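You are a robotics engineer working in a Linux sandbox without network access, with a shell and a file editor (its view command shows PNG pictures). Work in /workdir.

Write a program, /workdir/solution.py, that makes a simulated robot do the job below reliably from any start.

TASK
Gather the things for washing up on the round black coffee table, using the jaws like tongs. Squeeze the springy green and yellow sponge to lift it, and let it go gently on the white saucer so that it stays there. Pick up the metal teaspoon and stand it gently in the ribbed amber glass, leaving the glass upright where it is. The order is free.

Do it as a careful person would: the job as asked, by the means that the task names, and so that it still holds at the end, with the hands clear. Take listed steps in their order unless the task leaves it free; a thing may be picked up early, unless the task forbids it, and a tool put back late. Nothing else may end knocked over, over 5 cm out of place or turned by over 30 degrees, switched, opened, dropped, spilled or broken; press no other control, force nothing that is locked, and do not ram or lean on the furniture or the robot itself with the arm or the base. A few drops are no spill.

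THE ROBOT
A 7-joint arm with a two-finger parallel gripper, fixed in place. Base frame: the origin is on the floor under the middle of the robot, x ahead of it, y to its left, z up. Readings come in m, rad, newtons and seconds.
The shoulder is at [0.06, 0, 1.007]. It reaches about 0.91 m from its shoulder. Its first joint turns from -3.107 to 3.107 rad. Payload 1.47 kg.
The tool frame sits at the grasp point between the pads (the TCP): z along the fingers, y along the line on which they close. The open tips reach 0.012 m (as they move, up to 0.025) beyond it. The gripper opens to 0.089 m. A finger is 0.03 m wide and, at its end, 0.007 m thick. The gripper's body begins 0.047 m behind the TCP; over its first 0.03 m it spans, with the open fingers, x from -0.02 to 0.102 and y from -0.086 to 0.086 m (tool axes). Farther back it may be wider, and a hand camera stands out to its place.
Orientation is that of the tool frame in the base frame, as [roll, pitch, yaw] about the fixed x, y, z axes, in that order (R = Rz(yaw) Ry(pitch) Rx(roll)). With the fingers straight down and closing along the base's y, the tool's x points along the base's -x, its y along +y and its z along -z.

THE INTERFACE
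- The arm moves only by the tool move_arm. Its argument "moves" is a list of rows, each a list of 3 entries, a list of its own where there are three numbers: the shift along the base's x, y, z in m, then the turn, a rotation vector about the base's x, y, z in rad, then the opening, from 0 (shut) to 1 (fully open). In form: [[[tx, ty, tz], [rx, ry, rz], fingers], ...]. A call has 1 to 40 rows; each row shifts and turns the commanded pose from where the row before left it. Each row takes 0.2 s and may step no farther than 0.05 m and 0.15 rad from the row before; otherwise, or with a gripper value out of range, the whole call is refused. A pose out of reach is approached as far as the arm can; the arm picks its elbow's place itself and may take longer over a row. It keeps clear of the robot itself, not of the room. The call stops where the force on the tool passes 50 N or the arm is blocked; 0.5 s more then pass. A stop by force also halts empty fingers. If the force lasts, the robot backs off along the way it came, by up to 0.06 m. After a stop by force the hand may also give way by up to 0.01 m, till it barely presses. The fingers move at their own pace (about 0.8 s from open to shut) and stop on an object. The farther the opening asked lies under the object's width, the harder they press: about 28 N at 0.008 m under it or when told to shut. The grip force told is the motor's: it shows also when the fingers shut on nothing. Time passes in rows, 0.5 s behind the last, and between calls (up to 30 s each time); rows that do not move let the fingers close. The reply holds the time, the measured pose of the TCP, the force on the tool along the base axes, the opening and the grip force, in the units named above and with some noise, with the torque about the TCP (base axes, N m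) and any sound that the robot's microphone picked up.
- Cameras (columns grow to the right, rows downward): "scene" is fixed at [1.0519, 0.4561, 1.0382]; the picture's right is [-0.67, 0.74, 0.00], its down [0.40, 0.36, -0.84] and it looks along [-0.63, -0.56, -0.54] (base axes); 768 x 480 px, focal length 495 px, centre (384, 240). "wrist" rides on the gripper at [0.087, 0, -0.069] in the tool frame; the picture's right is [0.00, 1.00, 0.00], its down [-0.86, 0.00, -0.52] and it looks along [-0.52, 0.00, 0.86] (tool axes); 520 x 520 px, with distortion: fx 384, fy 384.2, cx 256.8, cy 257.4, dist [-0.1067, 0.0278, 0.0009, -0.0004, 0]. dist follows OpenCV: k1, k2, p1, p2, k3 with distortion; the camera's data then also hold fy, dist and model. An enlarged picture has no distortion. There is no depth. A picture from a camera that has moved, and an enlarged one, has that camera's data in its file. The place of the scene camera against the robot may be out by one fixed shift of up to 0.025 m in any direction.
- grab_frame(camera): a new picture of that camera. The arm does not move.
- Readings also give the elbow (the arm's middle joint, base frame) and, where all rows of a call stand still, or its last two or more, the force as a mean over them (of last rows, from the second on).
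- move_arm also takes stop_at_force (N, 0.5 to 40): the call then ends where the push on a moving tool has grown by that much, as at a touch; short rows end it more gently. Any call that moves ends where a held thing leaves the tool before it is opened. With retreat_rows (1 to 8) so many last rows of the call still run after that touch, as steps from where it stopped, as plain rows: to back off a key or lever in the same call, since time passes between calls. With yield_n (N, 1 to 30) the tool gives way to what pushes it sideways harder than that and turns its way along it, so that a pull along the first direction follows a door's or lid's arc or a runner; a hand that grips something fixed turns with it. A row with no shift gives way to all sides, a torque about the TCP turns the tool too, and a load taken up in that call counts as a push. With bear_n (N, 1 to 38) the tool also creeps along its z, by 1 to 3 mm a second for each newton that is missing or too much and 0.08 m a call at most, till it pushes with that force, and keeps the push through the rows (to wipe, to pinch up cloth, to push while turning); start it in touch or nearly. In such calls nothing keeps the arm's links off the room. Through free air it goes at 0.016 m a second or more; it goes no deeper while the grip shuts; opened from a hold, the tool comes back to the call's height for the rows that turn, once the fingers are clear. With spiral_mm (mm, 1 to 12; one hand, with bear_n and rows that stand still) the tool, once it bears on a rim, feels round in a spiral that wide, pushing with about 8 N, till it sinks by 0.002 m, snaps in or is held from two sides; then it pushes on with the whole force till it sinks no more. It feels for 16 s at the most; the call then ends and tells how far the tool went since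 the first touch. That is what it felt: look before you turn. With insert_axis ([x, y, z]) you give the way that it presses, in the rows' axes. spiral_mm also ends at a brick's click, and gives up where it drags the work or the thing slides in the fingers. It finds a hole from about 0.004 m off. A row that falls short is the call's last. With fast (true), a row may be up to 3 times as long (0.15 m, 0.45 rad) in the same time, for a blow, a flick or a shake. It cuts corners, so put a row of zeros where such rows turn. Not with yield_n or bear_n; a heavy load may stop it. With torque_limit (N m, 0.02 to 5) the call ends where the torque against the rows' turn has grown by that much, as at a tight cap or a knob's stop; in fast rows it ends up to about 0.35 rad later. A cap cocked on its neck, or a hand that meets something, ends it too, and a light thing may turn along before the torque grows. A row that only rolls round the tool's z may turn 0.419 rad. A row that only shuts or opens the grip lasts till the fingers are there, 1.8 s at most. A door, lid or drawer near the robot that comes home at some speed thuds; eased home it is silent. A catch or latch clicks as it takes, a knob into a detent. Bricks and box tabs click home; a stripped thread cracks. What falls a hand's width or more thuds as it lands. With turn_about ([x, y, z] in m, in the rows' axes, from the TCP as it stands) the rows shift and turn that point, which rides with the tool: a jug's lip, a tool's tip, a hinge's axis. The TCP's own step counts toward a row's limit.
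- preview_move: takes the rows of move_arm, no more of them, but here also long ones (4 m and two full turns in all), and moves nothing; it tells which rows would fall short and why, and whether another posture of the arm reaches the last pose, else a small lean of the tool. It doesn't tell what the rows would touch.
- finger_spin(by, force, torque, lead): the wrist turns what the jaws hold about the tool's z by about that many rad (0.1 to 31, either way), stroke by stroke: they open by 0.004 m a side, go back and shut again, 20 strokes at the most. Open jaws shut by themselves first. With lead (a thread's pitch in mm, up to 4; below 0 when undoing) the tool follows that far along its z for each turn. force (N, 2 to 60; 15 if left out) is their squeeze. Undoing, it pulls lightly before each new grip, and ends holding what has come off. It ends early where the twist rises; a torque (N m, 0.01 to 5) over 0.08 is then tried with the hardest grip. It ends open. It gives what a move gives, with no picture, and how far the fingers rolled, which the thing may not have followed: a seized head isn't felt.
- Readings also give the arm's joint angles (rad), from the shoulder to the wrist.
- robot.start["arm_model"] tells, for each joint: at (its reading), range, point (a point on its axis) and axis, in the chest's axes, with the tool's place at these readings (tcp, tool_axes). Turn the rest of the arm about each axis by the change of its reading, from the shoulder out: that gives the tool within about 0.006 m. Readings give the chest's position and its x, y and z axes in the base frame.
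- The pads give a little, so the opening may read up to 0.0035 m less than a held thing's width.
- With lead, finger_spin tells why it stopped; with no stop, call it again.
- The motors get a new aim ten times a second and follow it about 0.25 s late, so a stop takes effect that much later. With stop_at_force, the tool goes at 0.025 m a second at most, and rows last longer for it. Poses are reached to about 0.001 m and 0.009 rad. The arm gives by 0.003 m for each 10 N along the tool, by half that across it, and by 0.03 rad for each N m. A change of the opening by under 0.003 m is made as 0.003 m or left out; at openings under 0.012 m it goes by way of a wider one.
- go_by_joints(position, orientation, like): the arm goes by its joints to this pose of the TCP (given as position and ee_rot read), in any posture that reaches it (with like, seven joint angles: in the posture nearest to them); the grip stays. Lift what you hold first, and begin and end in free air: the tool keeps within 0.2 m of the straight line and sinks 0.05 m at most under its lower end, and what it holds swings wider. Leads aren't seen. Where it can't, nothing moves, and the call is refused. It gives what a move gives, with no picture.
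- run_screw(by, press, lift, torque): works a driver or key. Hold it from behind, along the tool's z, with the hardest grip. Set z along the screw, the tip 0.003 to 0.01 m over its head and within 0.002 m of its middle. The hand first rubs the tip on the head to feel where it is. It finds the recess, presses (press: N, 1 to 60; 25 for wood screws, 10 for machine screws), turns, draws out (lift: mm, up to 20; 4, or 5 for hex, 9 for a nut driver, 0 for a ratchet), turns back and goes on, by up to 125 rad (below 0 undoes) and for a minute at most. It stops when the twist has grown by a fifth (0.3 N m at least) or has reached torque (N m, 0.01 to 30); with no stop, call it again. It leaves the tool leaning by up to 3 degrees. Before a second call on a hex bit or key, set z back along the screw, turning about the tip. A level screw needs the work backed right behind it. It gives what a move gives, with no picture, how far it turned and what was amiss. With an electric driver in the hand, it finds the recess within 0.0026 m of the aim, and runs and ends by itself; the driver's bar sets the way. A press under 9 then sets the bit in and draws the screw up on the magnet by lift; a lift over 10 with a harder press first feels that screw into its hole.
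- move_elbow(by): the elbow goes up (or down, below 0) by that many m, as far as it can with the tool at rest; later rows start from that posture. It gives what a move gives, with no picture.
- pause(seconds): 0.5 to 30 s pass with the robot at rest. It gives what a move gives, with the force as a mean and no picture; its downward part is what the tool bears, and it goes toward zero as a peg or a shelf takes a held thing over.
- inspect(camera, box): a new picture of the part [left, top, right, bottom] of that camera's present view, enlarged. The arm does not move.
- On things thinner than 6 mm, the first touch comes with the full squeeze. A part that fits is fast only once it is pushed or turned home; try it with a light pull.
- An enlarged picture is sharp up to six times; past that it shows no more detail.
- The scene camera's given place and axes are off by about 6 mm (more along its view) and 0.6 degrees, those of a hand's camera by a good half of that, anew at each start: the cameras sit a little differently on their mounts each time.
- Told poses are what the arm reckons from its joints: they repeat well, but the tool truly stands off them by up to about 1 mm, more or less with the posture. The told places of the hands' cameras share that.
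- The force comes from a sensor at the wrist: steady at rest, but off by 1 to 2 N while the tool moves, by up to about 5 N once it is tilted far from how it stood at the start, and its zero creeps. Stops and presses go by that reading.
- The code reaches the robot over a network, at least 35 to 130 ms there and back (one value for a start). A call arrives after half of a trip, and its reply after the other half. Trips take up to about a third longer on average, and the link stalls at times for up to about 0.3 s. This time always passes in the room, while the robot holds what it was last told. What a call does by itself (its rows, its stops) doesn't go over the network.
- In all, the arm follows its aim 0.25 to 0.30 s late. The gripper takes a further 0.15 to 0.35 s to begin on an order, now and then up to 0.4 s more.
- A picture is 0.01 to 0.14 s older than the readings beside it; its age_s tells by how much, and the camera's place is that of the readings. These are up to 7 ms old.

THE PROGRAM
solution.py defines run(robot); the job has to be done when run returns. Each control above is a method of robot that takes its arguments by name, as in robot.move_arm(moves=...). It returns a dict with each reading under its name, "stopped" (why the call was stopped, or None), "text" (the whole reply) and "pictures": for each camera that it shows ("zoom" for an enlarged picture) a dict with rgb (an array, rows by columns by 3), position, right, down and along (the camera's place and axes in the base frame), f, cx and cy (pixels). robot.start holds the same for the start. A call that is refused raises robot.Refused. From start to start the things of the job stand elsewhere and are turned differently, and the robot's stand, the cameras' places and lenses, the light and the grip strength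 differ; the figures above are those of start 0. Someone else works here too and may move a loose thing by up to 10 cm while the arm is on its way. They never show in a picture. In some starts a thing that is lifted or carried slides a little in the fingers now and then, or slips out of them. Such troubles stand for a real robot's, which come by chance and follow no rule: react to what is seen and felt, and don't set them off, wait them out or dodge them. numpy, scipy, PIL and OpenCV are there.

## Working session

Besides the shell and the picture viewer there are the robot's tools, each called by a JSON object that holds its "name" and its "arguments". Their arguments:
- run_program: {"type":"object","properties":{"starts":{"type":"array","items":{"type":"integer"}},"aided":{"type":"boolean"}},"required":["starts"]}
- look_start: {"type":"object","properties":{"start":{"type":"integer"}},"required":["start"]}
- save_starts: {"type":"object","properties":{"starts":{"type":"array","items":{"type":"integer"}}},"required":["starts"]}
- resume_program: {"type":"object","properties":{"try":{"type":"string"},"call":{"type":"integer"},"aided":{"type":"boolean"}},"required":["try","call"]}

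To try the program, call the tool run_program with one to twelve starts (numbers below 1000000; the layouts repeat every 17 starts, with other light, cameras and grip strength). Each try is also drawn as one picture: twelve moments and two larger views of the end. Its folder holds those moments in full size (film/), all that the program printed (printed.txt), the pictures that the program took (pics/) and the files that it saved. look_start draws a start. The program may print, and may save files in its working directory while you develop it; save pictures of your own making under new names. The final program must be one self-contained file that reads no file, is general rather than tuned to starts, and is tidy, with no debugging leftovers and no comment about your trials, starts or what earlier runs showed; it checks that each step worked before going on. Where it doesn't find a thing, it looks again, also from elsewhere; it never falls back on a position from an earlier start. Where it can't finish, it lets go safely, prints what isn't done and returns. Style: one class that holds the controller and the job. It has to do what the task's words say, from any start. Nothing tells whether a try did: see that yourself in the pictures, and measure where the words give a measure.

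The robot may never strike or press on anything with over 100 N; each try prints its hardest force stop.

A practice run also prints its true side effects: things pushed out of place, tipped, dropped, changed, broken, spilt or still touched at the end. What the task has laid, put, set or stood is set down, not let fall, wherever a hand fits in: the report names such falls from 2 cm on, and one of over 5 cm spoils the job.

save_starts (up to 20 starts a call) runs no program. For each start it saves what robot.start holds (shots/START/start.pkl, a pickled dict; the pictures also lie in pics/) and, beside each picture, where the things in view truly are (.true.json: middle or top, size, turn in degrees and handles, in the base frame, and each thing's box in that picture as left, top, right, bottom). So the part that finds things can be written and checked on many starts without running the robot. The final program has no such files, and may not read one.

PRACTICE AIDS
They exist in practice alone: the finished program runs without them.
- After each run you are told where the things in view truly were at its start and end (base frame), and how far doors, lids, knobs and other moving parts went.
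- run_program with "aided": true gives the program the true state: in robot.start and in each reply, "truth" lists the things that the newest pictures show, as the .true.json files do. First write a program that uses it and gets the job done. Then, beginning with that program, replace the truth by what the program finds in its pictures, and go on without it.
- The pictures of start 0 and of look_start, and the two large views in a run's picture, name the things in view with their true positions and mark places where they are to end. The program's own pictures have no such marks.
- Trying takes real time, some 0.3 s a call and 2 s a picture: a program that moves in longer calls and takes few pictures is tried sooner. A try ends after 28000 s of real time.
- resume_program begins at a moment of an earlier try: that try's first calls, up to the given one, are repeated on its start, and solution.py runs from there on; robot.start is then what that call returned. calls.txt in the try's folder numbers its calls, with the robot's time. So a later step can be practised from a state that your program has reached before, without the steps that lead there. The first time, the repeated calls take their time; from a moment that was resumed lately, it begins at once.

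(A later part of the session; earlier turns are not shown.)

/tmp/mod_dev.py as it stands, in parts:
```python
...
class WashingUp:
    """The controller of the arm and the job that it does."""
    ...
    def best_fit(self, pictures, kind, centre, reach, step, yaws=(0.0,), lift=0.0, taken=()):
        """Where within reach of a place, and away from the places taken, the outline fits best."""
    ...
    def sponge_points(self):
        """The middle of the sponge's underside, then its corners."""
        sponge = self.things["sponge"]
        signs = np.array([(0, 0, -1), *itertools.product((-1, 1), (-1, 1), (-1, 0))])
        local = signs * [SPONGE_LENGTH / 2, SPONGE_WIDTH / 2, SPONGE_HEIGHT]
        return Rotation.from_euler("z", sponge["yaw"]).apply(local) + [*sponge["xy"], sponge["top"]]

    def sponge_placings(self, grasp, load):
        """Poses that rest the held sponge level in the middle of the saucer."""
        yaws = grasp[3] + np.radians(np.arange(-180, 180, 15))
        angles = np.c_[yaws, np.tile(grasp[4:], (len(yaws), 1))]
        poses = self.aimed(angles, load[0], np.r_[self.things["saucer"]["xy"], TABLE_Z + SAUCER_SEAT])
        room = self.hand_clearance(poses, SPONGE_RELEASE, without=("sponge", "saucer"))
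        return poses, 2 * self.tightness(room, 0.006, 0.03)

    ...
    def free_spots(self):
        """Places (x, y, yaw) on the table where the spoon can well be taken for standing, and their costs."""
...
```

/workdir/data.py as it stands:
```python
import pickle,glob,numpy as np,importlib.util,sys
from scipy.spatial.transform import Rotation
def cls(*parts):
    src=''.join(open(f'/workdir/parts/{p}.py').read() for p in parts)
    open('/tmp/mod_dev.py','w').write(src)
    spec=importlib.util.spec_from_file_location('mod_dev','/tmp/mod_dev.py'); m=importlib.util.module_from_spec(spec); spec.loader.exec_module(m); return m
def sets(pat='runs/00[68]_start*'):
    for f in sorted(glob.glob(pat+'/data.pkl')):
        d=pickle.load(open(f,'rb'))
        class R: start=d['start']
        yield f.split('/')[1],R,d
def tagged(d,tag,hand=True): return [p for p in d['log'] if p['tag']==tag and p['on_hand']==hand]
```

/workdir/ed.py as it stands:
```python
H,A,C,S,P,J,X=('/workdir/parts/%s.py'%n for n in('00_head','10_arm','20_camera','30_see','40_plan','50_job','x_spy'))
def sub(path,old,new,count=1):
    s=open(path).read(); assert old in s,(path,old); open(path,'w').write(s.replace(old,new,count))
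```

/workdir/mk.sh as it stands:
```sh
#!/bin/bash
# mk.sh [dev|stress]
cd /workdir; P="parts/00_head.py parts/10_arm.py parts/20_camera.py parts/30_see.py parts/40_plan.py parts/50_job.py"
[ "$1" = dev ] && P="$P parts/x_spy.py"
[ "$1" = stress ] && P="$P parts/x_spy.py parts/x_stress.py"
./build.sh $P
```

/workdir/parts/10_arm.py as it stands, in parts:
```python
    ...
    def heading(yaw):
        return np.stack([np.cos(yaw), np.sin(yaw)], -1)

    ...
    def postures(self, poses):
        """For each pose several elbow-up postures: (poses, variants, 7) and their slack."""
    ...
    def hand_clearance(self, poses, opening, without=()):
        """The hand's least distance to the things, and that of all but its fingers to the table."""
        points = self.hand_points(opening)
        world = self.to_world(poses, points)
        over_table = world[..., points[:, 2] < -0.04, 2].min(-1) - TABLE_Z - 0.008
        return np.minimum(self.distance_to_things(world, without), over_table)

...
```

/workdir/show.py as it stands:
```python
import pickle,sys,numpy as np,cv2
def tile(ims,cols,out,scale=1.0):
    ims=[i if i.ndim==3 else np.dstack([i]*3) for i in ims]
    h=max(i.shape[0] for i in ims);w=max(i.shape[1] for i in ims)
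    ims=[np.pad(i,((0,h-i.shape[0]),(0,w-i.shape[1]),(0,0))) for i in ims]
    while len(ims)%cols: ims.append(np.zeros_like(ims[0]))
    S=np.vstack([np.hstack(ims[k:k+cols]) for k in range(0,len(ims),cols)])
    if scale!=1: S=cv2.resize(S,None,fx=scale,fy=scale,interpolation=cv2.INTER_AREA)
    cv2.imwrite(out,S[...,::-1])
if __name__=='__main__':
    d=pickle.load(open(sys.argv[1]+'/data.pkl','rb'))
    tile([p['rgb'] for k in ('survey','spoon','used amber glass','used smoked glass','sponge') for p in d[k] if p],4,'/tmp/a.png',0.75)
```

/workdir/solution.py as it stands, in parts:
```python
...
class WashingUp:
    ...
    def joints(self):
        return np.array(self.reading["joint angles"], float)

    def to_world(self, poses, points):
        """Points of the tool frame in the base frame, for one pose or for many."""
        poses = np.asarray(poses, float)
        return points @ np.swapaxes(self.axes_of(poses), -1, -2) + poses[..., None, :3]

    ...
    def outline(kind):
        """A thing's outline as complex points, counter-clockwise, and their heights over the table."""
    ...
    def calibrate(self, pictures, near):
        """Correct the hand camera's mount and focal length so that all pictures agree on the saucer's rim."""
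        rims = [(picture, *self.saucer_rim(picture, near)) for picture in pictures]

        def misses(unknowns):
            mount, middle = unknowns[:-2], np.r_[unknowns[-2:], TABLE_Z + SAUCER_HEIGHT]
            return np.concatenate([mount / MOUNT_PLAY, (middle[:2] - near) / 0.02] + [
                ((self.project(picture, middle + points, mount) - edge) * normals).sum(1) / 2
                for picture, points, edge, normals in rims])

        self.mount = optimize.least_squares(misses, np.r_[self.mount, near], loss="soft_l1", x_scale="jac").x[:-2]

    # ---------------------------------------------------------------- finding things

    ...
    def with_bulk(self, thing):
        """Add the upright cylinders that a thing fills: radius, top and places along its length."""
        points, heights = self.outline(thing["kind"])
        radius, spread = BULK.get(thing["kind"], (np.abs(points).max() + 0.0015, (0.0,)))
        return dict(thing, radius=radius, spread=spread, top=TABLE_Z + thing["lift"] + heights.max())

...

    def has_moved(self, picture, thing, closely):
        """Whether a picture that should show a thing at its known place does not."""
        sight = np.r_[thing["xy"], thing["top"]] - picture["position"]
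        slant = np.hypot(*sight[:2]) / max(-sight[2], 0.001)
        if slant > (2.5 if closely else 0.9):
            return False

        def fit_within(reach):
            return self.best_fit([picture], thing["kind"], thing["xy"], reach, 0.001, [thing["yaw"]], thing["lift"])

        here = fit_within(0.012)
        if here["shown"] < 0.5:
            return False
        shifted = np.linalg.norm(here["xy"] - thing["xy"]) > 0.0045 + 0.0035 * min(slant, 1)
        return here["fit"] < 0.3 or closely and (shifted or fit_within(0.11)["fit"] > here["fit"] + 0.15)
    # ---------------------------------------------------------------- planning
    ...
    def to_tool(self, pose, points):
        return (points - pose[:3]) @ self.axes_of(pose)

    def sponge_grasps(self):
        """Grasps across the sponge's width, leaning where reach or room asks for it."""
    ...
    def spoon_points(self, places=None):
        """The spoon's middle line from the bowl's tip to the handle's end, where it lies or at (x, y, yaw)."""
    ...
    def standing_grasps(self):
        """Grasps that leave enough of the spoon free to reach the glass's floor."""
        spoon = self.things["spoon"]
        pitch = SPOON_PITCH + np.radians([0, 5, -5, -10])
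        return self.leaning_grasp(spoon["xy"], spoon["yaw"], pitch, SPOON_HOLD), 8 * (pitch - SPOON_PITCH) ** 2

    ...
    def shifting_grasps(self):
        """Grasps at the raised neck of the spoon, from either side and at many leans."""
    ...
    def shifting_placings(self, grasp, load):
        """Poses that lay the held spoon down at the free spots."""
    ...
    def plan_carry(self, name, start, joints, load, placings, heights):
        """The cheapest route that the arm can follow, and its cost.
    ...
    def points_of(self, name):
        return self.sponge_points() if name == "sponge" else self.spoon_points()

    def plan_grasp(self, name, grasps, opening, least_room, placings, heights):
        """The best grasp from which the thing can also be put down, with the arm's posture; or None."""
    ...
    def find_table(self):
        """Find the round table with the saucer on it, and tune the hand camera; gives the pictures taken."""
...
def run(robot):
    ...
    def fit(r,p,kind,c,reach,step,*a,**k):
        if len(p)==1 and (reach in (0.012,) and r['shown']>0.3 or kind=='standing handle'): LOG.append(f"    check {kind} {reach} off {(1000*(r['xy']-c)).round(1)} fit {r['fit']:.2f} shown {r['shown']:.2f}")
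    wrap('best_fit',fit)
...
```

```bash
cd /workdir && cat > chk_goal2.py <<'E'
import pickle,sys,glob,numpy as np,multiprocessing as mp
from data import *
np.set_printoptions(suppress=True,precision=2,linewidth=200)
m=cls('00_head','10_arm','20_camera','30_see','40_plan','50_job')
N={'spoon':'teaspoon','amber glass':'used amber glass'}
def one(f):
    d=pickle.load(open(f+'/data.pkl','rb'))
    class R: pass
    R.start=d['start']; w=m.WashingUp(R); rows=[]; rng=np.random.default_rng(0)
    for i,p in enumerate(d['log']):
        if not p['things'] or p['pose'][2]>(0.71 if p['held'] else 0.62): continue
        if p['held']: goal='saucer' if p['held']['name']=='sponge' else 'amber glass'
        else: goal=min((k for k in ('sponge','spoon') if k in p['things']),key=lambda k:np.linalg.norm(p['pose'][:2]-p['things'][k]['xy']))
        g=p['things'].get(goal)
        if not g or np.linalg.norm(p['pose'][:2]-g['xy'])>0.05: continue
        w.mount=p['mount']; t=p['truth'][N.get(goal,goal)]['centre'][:2]
        sight=np.r_[g['xy'],g['top']]-p['position']; slant=np.hypot(*sight[:2])/-sight[2]
        if np.linalg.norm(g['xy']-t)>0.006 or slant>2.5: continue
        F=lambda xy,r:w.best_fit([p],g['kind'],xy,r,0.001,[g['yaw']],g['lift'])['fit']
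        far=F(g['xy'],0.11); row=[F(g['xy'],0.005),far]
        for s in (0.008,0.010,0.015,0.02): row.append(F(g['xy']+s*w.heading(rng.uniform(0,6.3)),0.005))
        rows.append((goal+(' near' if not p['held'] and p['pose'][2]<0.55 else ''),row))
    return rows
with mp.Pool(2) as p: rows=sum(p.map(one,sorted(glob.glob('runs/011*')+glob.glob('runs/012*'))),[])
for k in sorted({r[0] for r in rows}):
    a=np.array([r[1] for r in rows if r[0]==k]); gain=a[:,1]-a[:,0]
    print(k,len(a),'here min',a[:,0].min().round(2),'gain top',np.sort(gain)[-4:],'detected at 8/10/15/20 mm',((a[:,1:2]-a[:,2:]>0.15)|(a[:,2:]<0.3)).mean(0))
E
python3 chk_goal2.py
```

```text
amber glass 47 here min 0.58 gain top [0.01 0.02 0.02 0.02] detected at 8/10/15/20 mm [0.7  0.89 0.98 0.96]
saucer 18 here min 0.88 gain top [0. 0. 0. 0.] detected at 8/10/15/20 mm [1. 1. 1. 1.]
sponge 17 here min 0.62 gain top [0. 0. 0. 0.] detected at 8/10/15/20 mm [0.41 0.76 1.   1.  ]
sponge near 17 here min 0.5 gain top [0.02 0.02 0.03 0.04] detected at 8/10/15/20 mm [0.12 0.65 0.94 1.  ]
spoon 35 here min 0.53 gain top [0.   0.   0.   0.03] detected at 8/10/15/20 mm [0.77 0.91 1.   1.  ]
spoon near 35 here min 0.54 gain top [0.   0.   0.   0.04] detected at 8/10/15/20 mm [0.71 0.86 1.   1.  ]
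```

```bash
cd /workdir && python3 - <<'E'
from ed import *
s=open(S).read(); a=s.index('    def has_moved(')
open(S,'w').write(s[:a]+'''    def has_moved(self, picture, thing, closely):
        """Whether a picture that should show a thing at its known place does not, or shows it better nearby."""
        sight = np.r_[thing["xy"], thing["top"]] - picture["position"]
        if np.hypot(*sight[:2]) > -sight[2] * (2.5 if closely else 0.9):
            return False

        def fit_within(reach):
            return self.best_fit([picture], thing["kind"], thing["xy"], reach, 0.001, [thing["yaw"]], thing["lift"])

        here = fit_within(0.005 if closely else 0.01)
        if here["shown"] < (0.25 if closely else 0.5):
            return False
        return here["fit"] < 0.3 or closely and fit_within(0.11)["fit"] > here["fit"] + 0.1

''')
sub(X,"reach in (0.012,)","reach in (0.005,0.01)")
E
cat build.sh; ./mk.sh; python3 - <<'E'
import re,ast
src=open('/workdir/solution.py').read(); t=ast.parse(src)
print('max line',max(map(len,src.split('\n'))),[i+1 for i,l in enumerate(src.split('\n')) if len(l)>120])
names=set(re.findall(r'\b[A-Z][A-Z_]+\b',src))
print('const once',[n for n in names if len(re.findall(r'\b'+n+r'\b',src))<2])
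print('func once',[n.name for n in ast.walk(t) if isinstance(n,ast.FunctionDef) and len(re.findall(r'\b'+n.name+r'\b',src))<2])
for f in ast.walk(t):
    if isinstance(f,ast.FunctionDef):
        st={n.id for n in ast.walk(f) if isinstance(n,ast.Name) and isinstance(n.ctx,ast.Store)}|{a.arg for a in f.args.args}
        ld={n.id for n in ast.walk(f) if isinstance(n,ast.Name) and isinstance(n.ctx,ast.Load)}
        if st-ld-{'_'}: print(f.name,st-ld)
print([ (i+1,l) for i,l in enumerate(src.split('\n')) if l.startswith('    # ---')])
print(re.findall(r'\n\n\n+    .*',src), re.findall(r'\S.*\n    (?:def|# ---|@).*',src)[:20])
E
sed -n '/looking round/,$p' solution.py
```

```text
#!/bin/bash
# usage: build.sh part...  -> solution.py
cd /workdir; cat "$@" > solution.py; python3 -m py_compile solution.py && wc -l solution.py
1070 solution.py
max line 119 []
const once ['BORDER_REPLICATE', 'INTER_LINEAR', 'ZXY', 'INTER_NEAREST']
func once ['run', '__init__']
fit_map {'share', 'fit'}
standing_placings {'grasp'}
[(91, '    # ---------------------------------------------------------------- kinematics'), (188, '    # ---------------------------------------------------------------- clearance'), (260, '    # ---------------------------------------------------------------- motion'), (371, '    # ---------------------------------------------------------------- pictures'), (438, '    # ---------------------------------------------------------------- outlines'), (534, '    # ---------------------------------------------------------------- finding things'), (611, '    # ---------------------------------------------------------------- planning'), (805, '    # ---------------------------------------------------------------- looking round'), (902, '    # ----------------------------------------------------------------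 handling'), (1018, '    # ---------------------------------------------------------------- the job')]
['\n\n\n    # ---------------------------------------------------------------- pictures', '\n\n\n    # ---------------------------------------------------------------- looking round'] ['@staticmethod\n    def axes_of(poses):', '@staticmethod\n    def wrap(angle):', '@staticmethod\n    def heading(yaw):', '@staticmethod\n    def at_height(poses, z):', '@staticmethod\n    def reach_of_tips(opening):', '@staticmethod\n    def outline(kind):', '@staticmethod\n    def convinces(*fits):', '@staticmethod\n    def tightness(room, least, plenty):', '@staticmethod\n    def across(yaw, pitch, roll):']
    # ---------------------------------------------------------------- looking round

    def views(self):
        """Pictures of the table from one side after another, past whatever the hand holds."""
        centre = np.r_[self.table, TABLE_Z + 0.035]
        raised = 0.35 if self.held and self.held["name"] == "sponge" else 0.08
        for slant, sides in ((0.3, (150, 30, -90, -150, -30, 90)), (0.15, (120, 0, -120)), (0.45, (-160, -60, 60))):
            for side in np.radians(sides):
                pose = self.view_pose(centre, self.bearing(centre) + side, slant, 0.49, raised)
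                if self.postures(pose)[1].max() > 0.08:
                    yield self.look_from(pose)

    def close_views(self, point, slant, distance):
        """Pictures of a point from three sides that the arm can reach and that lie well apart."""
        yaws = self.pose()[3] + np.radians([0, 135, -135, 90, -90, 180, 45, -45])
        poses = np.array([self.view_pose(point, yaw, slant, distance) for yaw in yaws])
        for pose in poses[self.postures(poses)[1].max(1) > 0.1][:3]:
            yield self.look_from(pose)

    def wide_views(self):
        """Pictures in which to seek the table: the scene camera's, then the hand's round the robot."""
        yield self.photograph("scene")
        for bearing in np.radians([0, 45, 90, -45, -90]):
            point = np.r_[self.shoulder[:2] + 0.58 * self.heading(bearing), TABLE_Z]
            yield self.look_from(self.view_pose(point, bearing + np.pi, 0.15, 0.62))

    def find_table(self):
        """Find the round table with the saucer on it, and tune the hand camera; gives the pictures taken."""
        step = 0.005
        for picture in self.wide_views():
            rim, saucer = (self.fit_map([picture], kind, self.shoulder[:2], 0.85, step)[0][0]
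                           for kind in ("table", "saucer"))
            score = rim + ndimage.maximum_filter(saucer, round(1.5 * TABLE_RADIUS / step))
            cell = np.unravel_index(np.argmax(score), score.shape)
            if rim[cell] < LEAST_FIT["table"]:
                continue
            self.table = self.shoulder[:2] + step * (np.array(cell[::-1]) - len(rim) // 2)
            pictures = list(itertools.islice(self.views(), 6))
            if pictures:
                table = self.best_fit(pictures, "table", self.table, 0.08, 0.004)
                saucer = self.best_fit(pictures, "saucer", table["xy"], TABLE_RADIUS, step)
                if self.convinces(table, saucer):
                    close = self.close_views(np.r_[saucer["xy"], TABLE_Z + SAUCER_HEIGHT], 0.3, 0.28)
                    self.calibrate([*pictures, *close], saucer["xy"])
                    self.table = table["xy"]
                    return pictures
            self.table = None
        raise Trouble("the table is not to be seen")

    def survey(self):
        """Find the things from three sides at least, and from more while one is missing."""
        pictures = self.find_table() if self.table is None else []
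        away = {self.held["name"]} if self.held else set()
        loose = {"sponge", "spoon"} - away - (self.placed & {"spoon"})
        views = self.views()
        for first in (True, False, False, False):
            if not (first and pictures):
                pictures += itertools.islice(views, 3)
            if not pictures:
                raise Trouble("no view of the table is within reach")
            found = self.find_things(pictures[-6:], loose)
            if found.keys() >= loose | {"saucer", "amber glass", "smoked glass", "clear glass", "paper cup"}:
                break
        self.things = {**{name: self.things[name] for name in away}, **found}
        self.spots = None
        if "spoon" in self.placed and "amber glass" in found:
            found["amber glass"]["radius"] += 0.008
            found["amber glass"]["top"] += 0.025

    def unmoved(self, picture, target):
        """Whether a close picture bears the survey out. What a second survey confirms is not doubted again."""
        for name, thing in self.things.items():
            confirmed = np.linalg.norm(self.doubted.get(name, np.inf) - thing["xy"]) < 0.004
            in_hand = self.held and name == self.held["name"]
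            if not (confirmed or in_hand) and self.has_moved(picture, thing, closely=name == target):
                print(f"The {name} does not show where it was.")
                self.doubted[name] = thing["xy"]
                return False
        return True

    def sponge_rests(self):
        return ({"sponge", "saucer"} <= self.things.keys()
                and np.linalg.norm(self.things["sponge"]["xy"] - self.things["saucer"]["xy"]) < 0.025)

    def spoon_stands(self):
        """Look down into the amber glass for the handle that leans on its rim."""
        if "amber glass" not in self.things:
            return False
        rim = np.r_[self.things["amber glass"]["xy"], TABLE_Z + GLASS_HEIGHT]
        for picture in self.close_views(rim, 0.0, 0.25):
            glass = self.best_fit([picture], "ribbed glass", rim[:2], 0.02, 0.0007)
            handle = self.best_fit([picture], "standing handle", glass["xy"], 0.005, 0.0005,
                                   np.radians(np.arange(0, 360, 2)))
            if self.convinces(glass, handle):
                return True
        return False

    # ---------------------------------------------------------------- handling

    def squeezes(self):
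        """Whether there is anything between the pads."""
        return self.reading["gripper_force"] > 1.5 and self.reading["width"] > 0.001

    def grips(self, name):
        """Whether the pads hold the thing across its width."""
        least, most = (0.035, 0.066) if name == "sponge" else (0.004, 0.012)
        return self.squeezes() and least < self.reading["width"] < most

    def take(self, name, grasp, posture, opening):
        """Come down on a thing, watching it on the way, grip it and lift it a little."""
        self.set_fingers(opening)
        self.travel(self.at_height(grasp, HOVER_Z), posture)
        for height in (0.035, 0.004):
            if not self.unmoved(self.photograph(), name):
                raise Trouble(f"the way to the {name} has to be planned anew")
            self.go(self.at_height(grasp, grasp[2] + height), pace=0.5, stop_at_force=4)
        touched = self.feel_down(grasp, 0.0 if name == "sponge" else 0.004, 2.5)
        if touched:
            self.nudge([0, 0, 0.0005])
        self.set_fingers(*((SPONGE_SQUEEZE, 4) if name == "sponge" else (0.0,)))
        grasp = self.pose()
        self.held = dict(name=name, grasp=grasp, posture=self.joints(), opening=opening,
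                         load=self.to_tool(grasp, self.points_of(name)))
        if self.grips(name):
            self.go(self.at_height(grasp, grasp[2] + 0.025), pace=0.3)
        if not self.grips(name):
            raise Trouble(f"the fingers have no good hold of the {name}")

    def return_over_grasp(self):
        """Bring the held thing back over the place where it was taken."""
        grasp = self.held["grasp"]
        if self.offset_from(self.at_height(grasp, self.pose()[2])) > 0.008:
            self.rise(SPOON_CARRY_Z)
            self.travel(self.at_height(grasp, SPOON_CARRY_Z), self.held["posture"])

    def carry(self, goal, placings, heights):
        """Bring the held thing to just over its goal, following a goal or a load that has moved."""
        held = self.held
        for _ in range(6):
            route, _ = self.plan_carry(held["name"], self.pose(), self.joints(), held["load"],
                                       placings(held["grasp"], held["load"]), heights)
            if route is None:
                self.return_over_grasp()
                continue
            lifted, over, ready, placing = route
            self.go(lifted, over, pace=0.6)
            picture = self.photograph()
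            in_place = self.unmoved(picture, goal)
            if in_place and self.offset_from(ready) > 0.008:
                self.go(ready, pace=0.5)
                picture = self.photograph()
                in_place = self.unmoved(picture, goal)
            if not self.grips(held["name"]):
                raise Trouble(f"the {held['name']} has slipped")
            if not in_place:
                self.rise(SPOON_CARRY_Z)
                self.survey()
                self.require(goal)
                continue
            if goal == "amber glass":
                load = self.held_spoon(picture)
                if np.linalg.norm(load[0] - held["load"][0]) > 0.012:
                    held["load"] = load
                    continue
            return placing
        raise Trouble(f"there is no safe way to bring the {held['name']} to its place")

    def set_down(self, placing):
        """Lower the held thing to its place; True if it is felt to rest there."""
        near = self.at_height(placing, placing[2] + 0.02)
        if self.pose()[2] > near[2] + 0.02:
            self.go(near, pace=0.5, stop_at_force=3)
        touched = self.feel_down(placing, 0.008, 1.5)
        if not self.grips(self.held["name"]):
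            raise Trouble(f"the {self.held['name']} has slipped")
        return touched

    def release(self, opening):
        """Open the fingers slowly and draw them straight up."""
        self.held = None
        self.set_fingers(opening, 3)
        self.rise(min(self.pose()[2] + 0.04, HOVER_Z), pace=0.3)
        self.rise(HOVER_Z)

    def let_go(self):
        """After trouble: put a thing that is still held back where it was, and get clear of the table."""
        held = self.held
        if held:
            self.reading = self.robot.pause(seconds=0.5)
            if self.squeezes():
                self.return_over_grasp()
                self.move(self.at_height(held["grasp"], held["grasp"][2] - 0.002), pace=0.3, stop_at_force=3)
            self.release(SPONGE_RELEASE if held["name"] == "sponge" else SPOON_RELEASE)
        self.rise(HOVER_Z)
        self.set_fingers(FULL_OPENING)

    def require(self, *names):
        for name in names:
            if name and name not in self.things:
                raise Trouble(f"the {name} is not to be seen")

    def transfer(self, name, grasps, opening, least_room, goal, placings, heights):
        """Take a thing and set it down at its goal; False if no such move can be planned."""
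        plan = self.plan_grasp(name, grasps, opening, least_room, placings, heights)
        if plan is None:
            return False
        self.take(name, *plan, opening)
        if not self.set_down(self.carry(goal, placings, heights)):
            print(f"Nothing is felt under the {name}; looking at its place again.")
            self.set_down(self.carry(goal, placings, heights))
        self.release(SPONGE_RELEASE if name == "sponge" else SPOON_RELEASE)
        return True

    # ---------------------------------------------------------------- the job

    def lay_sponge(self):
        self.require("sponge", "saucer")
        if not any(self.transfer("sponge", self.sponge_grasps(), opening, 0.003, "saucer",
                                 self.sponge_placings, LOW_CARRY_ZS) for opening in SPONGE_APPROACHES):
            raise Trouble("there is no room to take the sponge")
        self.placed.add("sponge")

    def stand_spoon(self):
        """Stand the spoon in the glass, or first lay it where the hand has room to take it for that."""
        self.require("spoon", "amber glass")
        if self.transfer("spoon", self.standing_grasps(), SPOON_APPROACH, 0.012, "amber glass",
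                         self.standing_placings, [SPOON_CARRY_Z]):
            self.placed.add("spoon")
        elif not self.transfer("spoon", self.shifting_grasps(), SPOON_APPROACH, 0.003, None,
                               self.shifting_placings, LOW_CARRY_ZS):
            raise Trouble("there is no room to take the spoon")

    def take_stock(self):
        """Look the table over; a thing counts as placed only while it is seen in its place."""
        self.survey()
        if "sponge" in self.placed and not self.sponge_rests():
            self.placed.remove("sponge")
        if "spoon" not in self.things and self.spoon_stands():
            self.placed.add("spoon")
        elif "spoon" in self.placed:
            self.placed.remove("spoon")
            self.survey()

    def work(self):
        steps = {"sponge": self.lay_sponge, "spoon": self.stand_spoon}
        failures = dict.fromkeys(steps, 0)
        for rounds_left in range(ROUNDS, -1, -1):
            name = None
            try:
                self.let_go()
                self.take_stock()
                open_steps = [name for name in steps if name not in self.placed and failures[name] < MOST_FAILURES]
                if not open_steps or not rounds_left:
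                    break
                name = min(open_steps, key=failures.get)
                steps[name]()
            except (Trouble, self.robot.Refused) as trouble:
                print(f"Trouble: {trouble}.")
                if name:
                    failures[name] += 1
        for name in steps:
            print(f"The {name} is in its place." if name in self.placed else f"Not done: {UNDONE[name]}.")


def run(robot):
    WashingUp(robot).work()
```

```bash
cd /workdir && python3 - <<'E'
from ed import *
sub(H,'        self.table = None\n','        self.calibrated = False\n        self.table = None\n')
sub(S,'x_scale="jac").x[:-2]\n','x_scale="jac").x[:-2]\n        self.calibrated = True\n')
sub(J,'''                    return pictures
            self.table = None
''','''                    return pictures
''')
sub(J,'pictures = self.find_table() if self.table is None else []','pictures = [] if self.calibrated else self.find_table()')
sub(J,'''posture=self.joints(), opening=opening,
                         load=self.to_tool(grasp, self.points_of(name)))''','''posture=self.joints(),
                         load=self.to_tool(grasp, self.points_of(name)))''')
for f in (A,P,C,J,S):
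    s=open(f).read(); open(f,'w').write(s.strip('\n')+('\n' if f==J else '\n\n'))
s=open(H).read(); open(H,'w').write(s.rstrip('\n')+'\n\n')
E
./mk.sh; python3 -c "
import re;s=open('/workdir/solution.py').read();print(re.findall(r'\n\n\n+    .*',s),re.findall(r'\S.*\n    # ---.*',s))"; cat lay.py | head -40
cat > mc.py <<'E'
import sys,pickle,glob,copy,time,numpy as np,multiprocessing as mp
from data import *
np.set_printoptions(suppress=True,precision=3,linewidth=200)
m=cls('00_head','10_arm','20_camera','30_see','40_plan','50_job')
def body(w,t):
    o,h=w.outline(t['kind']); o=np.r_[o,o*0.5]*np.exp(1j*t['yaw'])
    if 'glass' in t['kind']: o=o*float(sys.argv[2])
    return np.c_[o.real,o.imag]+t['xy']
def one(f):
    d=pickle.load(open(f+'/data.pkl','rb'))
    class R: pass
    R.start=d['start']; w=m.WashingUp(R); p=next(p for p in d['log'] if len(p['things'])==7)
    w.table=p['table']; rng=np.random.default_rng(int(f[-3:])); out=[]
    for name in ('sponge','spoon','saucer','amber glass')*int(sys.argv[1]):
        w.things=copy.deepcopy(p['things']); w.spots=None; t=w.things[name]; xy=t['xy'].copy()
        for _ in range(500):
            t['xy']=xy+rng.uniform(0.03,0.1)*w.heading(rng.uniform(0,6.3)); b=body(w,t)
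            if np.linalg.norm(b-w.table,axis=1).max()<0.245 and min(np.linalg.norm(b[:,None]-body(w,o),axis=2).min() for k,o in w.things.items() if k!=name)>0.012: break
        else: continue
        def sponge():
            if not any(w.plan_grasp('sponge',w.sponge_grasps(),o,0.003,w.sponge_placings,m.LOW_CARRY_ZS) for o in m.SPONGE_APPROACHES): return False
            s=w.things['sponge']; w.things['sponge']=w.with_bulk(dict(s,xy=w.things['saucer']['xy'],lift=0.011)); w.spots=None; return True
        def spoon():
            ok=w.plan_grasp('spoon',w.standing_grasps(),m.SPOON_APPROACH,0.012,w.standing_placings,[m.SPOON_CARRY_Z])
            if not ok:
                g=w.plan_grasp('spoon',w.shifting_grasps(),m.SPOON_APPROACH,0.003,w.shifting_placings,m.LOW_CARRY_ZS)
                if not g: return 'noshift'
                load=w.to_tool(g[0],w.spoon_points()); r,_=w.plan_carry('spoon',*g,load,w.shifting_placings(g[0],load),m.LOW_CARRY_ZS)
                line=w.to_world(r[-1],load); w.things['spoon'].update(xy=line[7,:2],yaw=np.arctan2(*(line[0]-line[-1])[1::-1]))
                if not w.plan_grasp('spoon',w.standing_grasps(),m.SPOON_APPROACH,0.012,w.standing_placings,[m.SPOON_CARRY_Z]): return 'nostand'
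            return True
        T=copy.deepcopy(w.things); a=sponge(); b=spoon()
        out.append((f,name,a,b,T,w.table))
    return out
if __name__=='__main__':
    fs=[f for f in sorted(glob.glob('runs/01[01]*'))][:17]
    with mp.Pool(2) as p: rows=sum(p.map(one,fs,1),[])
    for name in ('sponge','spoon','saucer','amber glass'):
        r=[x for x in rows if x[1]==name]; print(name,len(r),[(x[0][-3:],x[2],x[3]) for x in r if not(x[2] and x[3] is True)])
    pickle.dump(rows,open('/tmp/mc.pkl','wb'))
E
export OMP_NUM_THREADS=1 OPENBLAS_NUM_THREADS=1; time timeout 570 python3 mc.py 2 0.8
```

```text
1069 solution.py
[] []
import pickle,numpy as np,time,json
from scipy.spatial.transform import Rotation
ref={t['name']:t for t in json.load(open('shots/8/pics/000_scene.true.json'))['things']}
def layout(s):
    class R: start=pickle.load(open(f'shots/{s}/start.pkl','rb'))
    T={t['name']:t for t in json.load(open(f'shots/{s}/pics/000_scene.true.json'))['things']}
    a=next(n for n in ('used clear glass','used smoked glass','saucer') if n in T)
    dy=np.radians(T[a]['yaw']-ref[a]['yaw'])
    for n in ref:
        if n not in T:
            t=dict(ref[n]); t['centre']=Rotation.from_euler('z',dy).apply(np.array(ref[n]['centre'])-ref[a]['centre'])+T[a]['centre']; T[n]=t
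    return R,T
sponge 34 []
spoon 34 []
saucer 34 [('115', False, True)]
amber glass 34 [('113', True, 'noshift')]
real	2m38.532s
user	4m47.622s
sys	0m3.017s
```

```bash
cd /workdir && cat > mc_view.py <<'E'
import pickle,numpy as np,cv2
from data import *
from show import tile
m=cls('00_head','10_arm','20_camera','30_see','40_plan','50_job')
np.set_printoptions(suppress=True,precision=3,linewidth=200)
ims=[]
for f,name,a,b,T,table in pickle.load(open('/tmp/mc.pkl','rb')):
    if a and b is True: continue
    class R: start=pickle.load(open(f+'/data.pkl','rb'))['start']
    w=m.WashingUp(R); w.things=T; w.table=table
    im=np.full((560,560,3),255,np.uint8); px=lambda xy:np.int32((xy-table)*[1000,-1000]+280)
    cv2.circle(im,(280,280),250,(0,0,0)); cv2.line(im,(280,280),tuple(px(w.shoulder[:2]).tolist()),(200,200,200))
    for k,t in T.items():
        o,h=w.outline(t['kind']); o=o*np.exp(1j*t['yaw']); cv2.polylines(im,[px(np.c_[o.real,o.imag]+t['xy'])],True,(200,0,0)); cv2.putText(im,k,tuple(px(t['xy']).tolist()),0,0.4,(0,0,200))
    ims.append(im)
    if not a:
        for o in m.SPONGE_APPROACHES:
            g,c=w.sponge_grasps(); room=w.hand_clearance(g,o,('sponge',)); print(f,'sponge room',np.sort(room)[-5:],'slack',w.postures(g[np.argsort(room)[-5:]])[1].max(1))
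        i=room.argmax(); pl,c=w.sponge_placings(g[i],w.to_tool(g[i],w.sponge_points())); print(c,w.postures(pl)[1].max(1))
    else:
        w.things['sponge']=w.with_bulk(dict(T['sponge'],xy=T['saucer']['xy'],lift=0.011))
        g,c=w.shifting_grasps(); room=w.hand_clearance(g,m.SPOON_APPROACH,('spoon',)); k=np.argsort(room)[-8:]; print(f,'spoon room',room[k],c[k],np.degrees(g[k,3:]),w.postures(g[k])[1].max(1), np.isfinite(w.free_spots()[1]).sum())
tile(ims,min(4,len(ims)),'/tmp/a.png',1 if len(ims)<3 else 0.7)
E
python3 mc_view.py
```

```text
runs/011_start113 spoon room [-0.012 -0.012 -0.011 -0.011 -0.011 -0.011 -0.009 -0.009] [1.809 2.123 2.771 2.457 2.984 2.67  2.944 3.258] [[  35.899  -49.627   -9.286]
 [-144.101   49.627    9.286]
 [-143.845   29.28    13.79 ]
 [  36.155  -29.28   -13.79 ]
 [-146.896   38.957   15.508]
 [  33.104  -38.957  -15.508]
 [  29.084  -48.53   -18.298]
 [-150.916   48.53    18.298]] [-1.    -1.     0.219  0.453 -1.    -1.    -1.    -1.   ] 20
runs/011_start115 sponge room [0.013 0.014 0.014 0.014 0.014] slack [-1. -1. -1. -1. -1.]
runs/011_start115 sponge room [0.009 0.009 0.009 0.01  0.01 ] slack [-1. -1. -1. -1. -1.]
[0.164 0.    0.    0.    0.    0.    0.    0.    0.    0.    0.    0.    0.    0.    0.    0.    0.    0.    0.    0.    0.    0.    0.    0.395] [ 0.665  0.679  0.68   0.691  0.677  0.641  0.587  0.522  0.399  0.11  -1.    -1.    -1.    -1.     0.025  0.371  0.521  0.585  0.644  0.685  0.705  0.699  0.671  0.67 ]
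```

View /tmp/a.png

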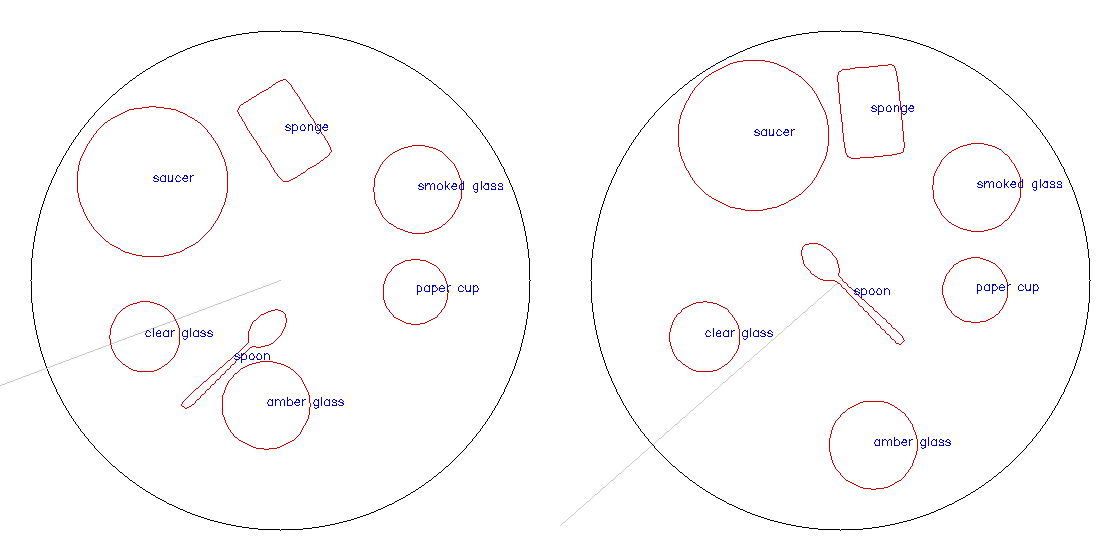

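```bash
cd /workdir && cat > empty.py <<'E'
import pickle,numpy as np
from data import *
m=cls('00_head','10_arm','20_camera','30_see','40_plan','50_job')
f,name,a,b,T,table=pickle.load(open('/tmp/mc.pkl','rb'))[0]
class R: start=pickle.load(open(f+'/data.pkl','rb'))['start']
for rad in (0.06,0.08,0.12,0.3):
    w=m.WashingUp(R); w.things={k:dict(v) for k,v in T.items()}; w.table=table
    for k,t in w.things.items():
        if k!='spoon': t['radius']=max(rad,t['radius'])
    print(rad,len(w.free_spots()[0]),w.plan_grasp('spoon',w.shifting_grasps(),m.SPOON_APPROACH,-1,w.shifting_placings,m.LOW_CARRY_ZS) is None, w.plan_grasp('spoon',w.standing_grasps(),m.SPOON_APPROACH,0.012,w.standing_placings,[0.7]) is None)
    g=w.shifting_grasps()[0][27]; l=w.to_tool(g,w.spoon_points()); print(w.plan_carry('spoon',g,w.joints(),l,w.shifting_placings(g,l),m.LOW_CARRY_ZS)[1])
E
python3 empty.py 2>&1 | tail -20
```

```text
0.06 11 False True
inf
0.08 1 True True
inf
0.12 0 True True
inf
0.3 0 True True
inf
```

```bash
cd /workdir && ./mk.sh && cp solution.py final_v1.py && grep -n -i -E "truth|pickle|open\(|spy|tamper|start [0-9]|runs/" solution.py
```

```text
1069 solution.py
```

{"name": "run_program", "arguments": {"starts": [5001,5002,5003,5004,5005,5006,5007,5008,5009,5010,5011,5012]}}

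```text
start 5001: the program ran to its end; ended at 274 s after 143 calls; force stops 0; side effects: none; picture: runs/013_start5001/film.png
truly, at the start (base frame, m): sponge middle [0.471, 0.218, 0.441]; saucer middle [0.625, 0.285, 0.435], turned -135.0 degrees; teaspoon middle [0.484, 0.399, 0.432], turned -45.0 degrees; used amber glass middle [0.481, 0.538, 0.486], turned -39.0 degrees
truly, at the end (base frame, m): sponge middle [0.626, 0.285, 0.452]; saucer middle [0.625, 0.285, 0.435], turned -135.0 degrees; teaspoon middle [0.501, 0.534, 0.503], turned 168.0 degrees; used amber glass middle [0.481, 0.538, 0.486], turned -39.0 degrees; used clear glass middle [0.631, 0.44, 0.484], turned -135.0 degrees; used paper cup middle [0.364, 0.395, 0.464], turned -15.0 degrees; used smoked glass middle [0.361, 0.293, 0.486], turned -135.0 degrees; round coffee table middle [0.496, 0.386, 0.212], turned -135.0 degrees
The sponge is in its place.
The spoon is in its place.

start 5002: the program ran to its end; ended at 201 s after 108 calls; force stops 0; side effects: none; picture: runs/013_start5002/film.png
truly, at the start (base frame, m): sponge middle [0.503, 0.061, 0.441]; saucer middle [0.635, 0.154, 0.435], turned -135.0 degrees; teaspoon middle [0.506, 0.295, 0.432], turned 132.0 degrees; used amber glass middle [0.505, 0.444, 0.486], turned -123.0 degrees; used clear glass middle [0.641, 0.309, 0.484], turned -135.0 degrees; used smoked glass middle [0.371, 0.162, 0.486], turned -135.0 degrees
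truly, at the end (base frame, m): sponge middle [0.635, 0.154, 0.452]; saucer middle [0.635, 0.154, 0.435], turned -135.0 degrees; teaspoon middle [0.518, 0.435, 0.502], turned 141.0 degrees; used amber glass middle [0.505, 0.444, 0.486], turned -123.0 degrees; used clear glass middle [0.641, 0.309, 0.484], turned -135.0 degrees; used paper cup middle [0.374, 0.263, 0.464], turned -15.0 degrees; used smoked glass middle [0.371, 0.162, 0.486], turned -135.0 degrees
The sponge is in its place.
The spoon is in its place.

start 5003: the program ran to its end; ended at 196 s after 103 calls; force stops 0; side effects: none; picture: runs/013_start5003/film.png
truly, at the start (base frame, m): sponge middle [0.548, 0.009, 0.441]; saucer middle [0.698, 0.066, 0.435], turned -45.0 degrees; teaspoon middle [0.511, 0.237, 0.432], turned 130.0 degrees; used amber glass middle [0.559, 0.361, 0.486], turned -82.0 degrees; used paper cup middle [0.442, 0.191, 0.464], turned -15.0 degrees; used smoked glass middle [0.439, 0.089, 0.486], turned -135.0 degrees
truly, at the end (base frame, m): sponge middle [0.699, 0.066, 0.452]; saucer middle [0.698, 0.066, 0.435], turned -45.0 degrees; teaspoon middle [0.569, 0.347, 0.502], turned 129.0 degrees; used amber glass middle [0.559, 0.361, 0.486], turned -82.0 degrees; used clear glass middle [0.71, 0.236, 0.484], turned -135.0 degrees; used paper cup middle [0.442, 0.191, 0.464], turned -15.0 degrees; used smoked glass middle [0.439, 0.089, 0.486], turned -135.0 degrees
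The sponge is in its place.
The spoon is in its place.

start 5004: the program ran to its end; ended at 292 s after 144 calls; force stops 0; side effects: none; picture: runs/013_start5004/film.png
truly, at the start (base frame, m): sponge middle [0.53, 0.338, 0.441]; saucer middle [0.351, 0.267, 0.435], turned 45.0 degrees; teaspoon middle [0.493, 0.154, 0.432], turned 135.0 degrees; used amber glass middle [0.476, 0.026, 0.486], turned -43.0 degrees
truly, at the end (base frame, m): sponge middle [0.352, 0.268, 0.452]; saucer middle [0.351, 0.267, 0.435], turned 45.0 degrees; teaspoon middle [0.472, 0.042, 0.502], turned -79.0 degrees; used amber glass middle [0.476, 0.026, 0.486], turned -43.0 degrees; used clear glass middle [0.345, 0.112, 0.484], turned 45.0 degrees; used paper cup middle [0.613, 0.157, 0.464], turned 165.0 degrees; used smoked glass middle [0.616, 0.259, 0.486], turned 45.0 degrees; round coffee table middle [0.48, 0.166, 0.212], turned 45.0 degrees
The sponge is in its place.
The spoon is in its place.

start 5005: the program ran to its end; ended at 267 s after 146 calls; force stops 0; side effects: none; picture: runs/013_start5005/film.png
truly, at the start (base frame, m): sponge middle [0.438, 0.535, 0.441]; saucer middle [0.32, 0.444, 0.435], turned 45.0 degrees; teaspoon middle [0.357, 0.218, 0.432], turned -137.0 degrees; used amber glass middle [0.511, 0.174, 0.486], turned 147.0 degrees; used clear glass middle [0.314, 0.289, 0.484], turned 45.0 degrees
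truly, at the end (base frame, m): sponge middle [0.32, 0.446, 0.452]; saucer middle [0.32, 0.444, 0.435], turned 45.0 degrees; teaspoon middle [0.499, 0.186, 0.502], turned -48.0 degrees; used amber glass middle [0.511, 0.174, 0.486], turned 147.0 degrees; used paper cup middle [0.582, 0.334, 0.464], turned 165.0 degrees; used clear glass middle [0.314, 0.289, 0.484], turned 45.0 degrees; used smoked glass middle [0.585, 0.436, 0.486], turned 45.0 degrees; round coffee table middle [0.449, 0.343, 0.212], turned 45.0 degrees
The sponge is in its place.
The spoon is in its place.

start 5006: the program ran to its end; ended at 271 s after 138 calls; force stops 0; side effects: none; picture: runs/013_start5006/film.png
truly, at the start (base frame, m): sponge middle [0.61, 0.316, 0.441]; saucer middle [0.448, 0.222, 0.435], turned 45.0 degrees; teaspoon middle [0.589, 0.109, 0.432], turned 135.0 degrees; used amber glass middle [0.595, -0.031, 0.486], turned 105.0 degrees; used clear glass middle [0.442, 0.067, 0.484], turned 45.0 degrees
truly, at the end (base frame, m): sponge middle [0.448, 0.222, 0.452]; saucer middle [0.448, 0.222, 0.435], turned 45.0 degrees; teaspoon middle [0.593, -0.049, 0.502], turned 87.0 degrees; used amber glass middle [0.595, -0.031, 0.486], turned 105.0 degrees; used clear glass middle [0.442, 0.067, 0.484], turned 45.0 degrees; used paper cup middle [0.709, 0.113, 0.464], turned 165.0 degrees; used smoked glass middle [0.712, 0.214, 0.486], turned 45.0 degrees; round coffee table middle [0.577, 0.121, 0.212], turned 45.0 degrees
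The sponge is in its place.
The spoon is in its place.

start 5007: the program ran to its end; ended at 259 s after 140 calls; force stops 0; side effects: none; picture: runs/013_start5007/film.png
truly, at the start (base frame, m): sponge middle [0.618, 0.4, 0.441]; saucer middle [0.469, 0.294, 0.435], turned 45.0 degrees; teaspoon middle [0.611, 0.181, 0.432], turned 135.0 degrees; used amber glass middle [0.622, 0.026, 0.486], turned -81.0 degrees; used smoked glass middle [0.734, 0.287, 0.486], turned 45.0 degrees; used clear glass middle [0.463, 0.14, 0.484], turned 45.0 degrees; used paper cup middle [0.731, 0.185, 0.464], turned 165.0 degrees
truly, at the end (base frame, m): sponge middle [0.472, 0.295, 0.452]; saucer middle [0.469, 0.294, 0.435], turned 45.0 degrees; teaspoon middle [0.621, 0.008, 0.502], turned 91.0 degrees; used amber glass middle [0.622, 0.026, 0.486], turned -81.0 degrees; used clear glass middle [0.463, 0.14, 0.484], turned 45.0 degrees; used paper cup middle [0.731, 0.185, 0.464], turned 165.0 degrees; used smoked glass middle [0.734, 0.287, 0.486], turned 45.0 degrees; round coffee table middle [0.598, 0.194, 0.212], turned 45.0 degrees
The sponge is in its place.
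The spoon is in its place.

start 5008: the program ran to its end; ended at 298 s after 144 calls; force stops 0; side effects: none; picture: runs/013_start5008/film.png
truly, at the start (base frame, m): sponge middle [0.488, 0.289, 0.441]; saucer middle [0.409, 0.123, 0.435], turned 90.0 degrees; teaspoon middle [0.589, 0.143, 0.432], turned -180.0 degrees; used amber glass middle [0.737, 0.075, 0.486], turned -158.0 degrees; used clear glass middle [0.515, 0.009, 0.484], turned 90.0 degrees
truly, at the end (base frame, m): sponge middle [0.409, 0.126, 0.452]; saucer middle [0.409, 0.123, 0.435], turned 90.0 degrees; teaspoon middle [0.74, 0.093, 0.502], turned -102.0 degrees; used amber glass middle [0.737, 0.075, 0.486], turned -158.0 degrees; used paper cup middle [0.672, 0.231, 0.464], turned -150.0 degrees; used smoked glass middle [0.602, 0.305, 0.486], turned 90.0 degrees; used clear glass middle [0.515, 0.009, 0.484], turned 90.0 degrees; round coffee table middle [0.572, 0.143, 0.212], turned 90.0 degrees
The sponge is in its place.
The spoon is in its place.

start 5009: the program ran to its end; ended at 442 s after 224 calls; force stops 0; side effects: none; picture: runs/013_start5009/film.png
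truly, at the start (base frame, m): sponge middle [0.618, 0.37, 0.441]; saucer middle [0.466, 0.298, 0.435], turned 45.0 degrees; teaspoon middle [0.547, 0.12, 0.432], turned 43.0 degrees; used amber glass middle [0.588, 0.006, 0.486], turned -165.0 degrees; used clear glass middle [0.46, 0.143, 0.484], turned 45.0 degrees
truly, at the end (base frame, m): sponge middle [0.467, 0.299, 0.452]; saucer middle [0.466, 0.298, 0.435], turned 45.0 degrees; teaspoon middle [0.574, 0.019, 0.503], turned -41.0 degrees; used amber glass middle [0.588, 0.006, 0.486], turned -165.0 degrees; used clear glass middle [0.46, 0.143, 0.484], turned 45.0 degrees; used paper cup middle [0.727, 0.188, 0.464], turned 165.0 degrees; used smoked glass middle [0.73, 0.29, 0.486], turned 45.0 degrees; round coffee table middle [0.595, 0.197, 0.212], turned 45.0 degrees
Trouble: the arm was stopped (stopped in row 4: the held thing left the tool; the commanded pose is now the measured one).
Nothing is felt under the spoon; looking at its place again.
Trouble: the spoon has slipped.
The sponge is in its place.
The spoon is in its place.

start 5010: the program ran to its end; ended at 283 s after 142 calls; force stops 0; side effects: none; picture: runs/013_start5010/film.png
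truly, at the start (base frame, m): sponge middle [0.52, 0.102, 0.441]; saucer middle [0.663, 0.181, 0.435], turned -135.0 degrees; teaspoon middle [0.521, 0.295, 0.432], turned -45.0 degrees; used amber glass middle [0.505, 0.471, 0.486], turned 161.0 degrees; used smoked glass middle [0.398, 0.189, 0.486], turned -135.0 degrees
truly, at the end (base frame, m): sponge middle [0.663, 0.183, 0.452]; saucer middle [0.663, 0.181, 0.435], turned -135.0 degrees; teaspoon middle [0.516, 0.46, 0.501], turned 138.0 degrees; used amber glass middle [0.505, 0.471, 0.486], turned 161.0 degrees; used paper cup middle [0.401, 0.291, 0.464], turned -15.0 degrees; used clear glass middle [0.669, 0.336, 0.484], turned -135.0 degrees; used smoked glass middle [0.398, 0.189, 0.486], turned -135.0 degrees
The sponge is in its place.
The spoon is in its place.

start 5011: the program ran to its end; ended at 441 s after 230 calls; force stops 0; side effects: none; picture: runs/013_start5011/film.png
truly, at the start (base frame, m): sponge middle [0.477, 0.526, 0.441]; saucer middle [0.322, 0.442, 0.435], turned 45.0 degrees; teaspoon middle [0.464, 0.328, 0.432], turned 135.0 degrees; used amber glass middle [0.484, 0.178, 0.486], turned 35.0 degrees; used clear glass middle [0.316, 0.287, 0.484], turned 45.0 degrees
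truly, at the end (base frame, m): sponge middle [0.322, 0.442, 0.452]; saucer middle [0.322, 0.442, 0.435], turned 45.0 degrees; teaspoon middle [0.466, 0.195, 0.504], turned -50.0 degrees; used amber glass middle [0.484, 0.178, 0.486], turned 35.0 degrees; used clear glass middle [0.316, 0.287, 0.484], turned 45.0 degrees; used paper cup middle [0.584, 0.332, 0.464], turned 165.0 degrees; used smoked glass middle [0.587, 0.434, 0.486], turned 45.0 degrees; round coffee table middle [0.451, 0.341, 0.212], turned 45.0 degrees
Trouble: the arm was stopped (stopped in row 6: the held thing left the tool; the commanded pose is now the measured one).
Trouble: the spoon has slipped.
The amber glass does not show where it was.
The sponge is in its place.
The spoon is in its place.

start 5012: the program ran to its end; ended at 281 s after 144 calls; force stops 0; side effects: none; picture: runs/013_start5012/film.png
truly, at the start (base frame, m): sponge middle [0.636, 0.411, 0.441]; saucer middle [0.499, 0.344, 0.435], turned 45.0 degrees; teaspoon middle [0.613, 0.204, 0.432], turned -132.0 degrees; used amber glass middle [0.598, 0.059, 0.486], turned -77.0 degrees; used clear glass middle [0.493, 0.189, 0.484], turned 45.0 degrees
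truly, at the end (base frame, m): sponge middle [0.5, 0.345, 0.452]; saucer middle [0.499, 0.344, 0.435], turned 45.0 degrees; teaspoon middle [0.584, 0.07, 0.502], turned -41.0 degrees; used amber glass middle [0.598, 0.059, 0.486], turned -77.0 degrees; used clear glass middle [0.493, 0.189, 0.484], turned 45.0 degrees; used paper cup middle [0.76, 0.234, 0.464], turned 165.0 degrees; used smoked glass middle [0.763, 0.336, 0.486], turned 45.0 degrees; round coffee table middle [0.628, 0.243, 0.212], turned 45.0 degrees
The sponge is in its place.
The spoon is in its place.
```

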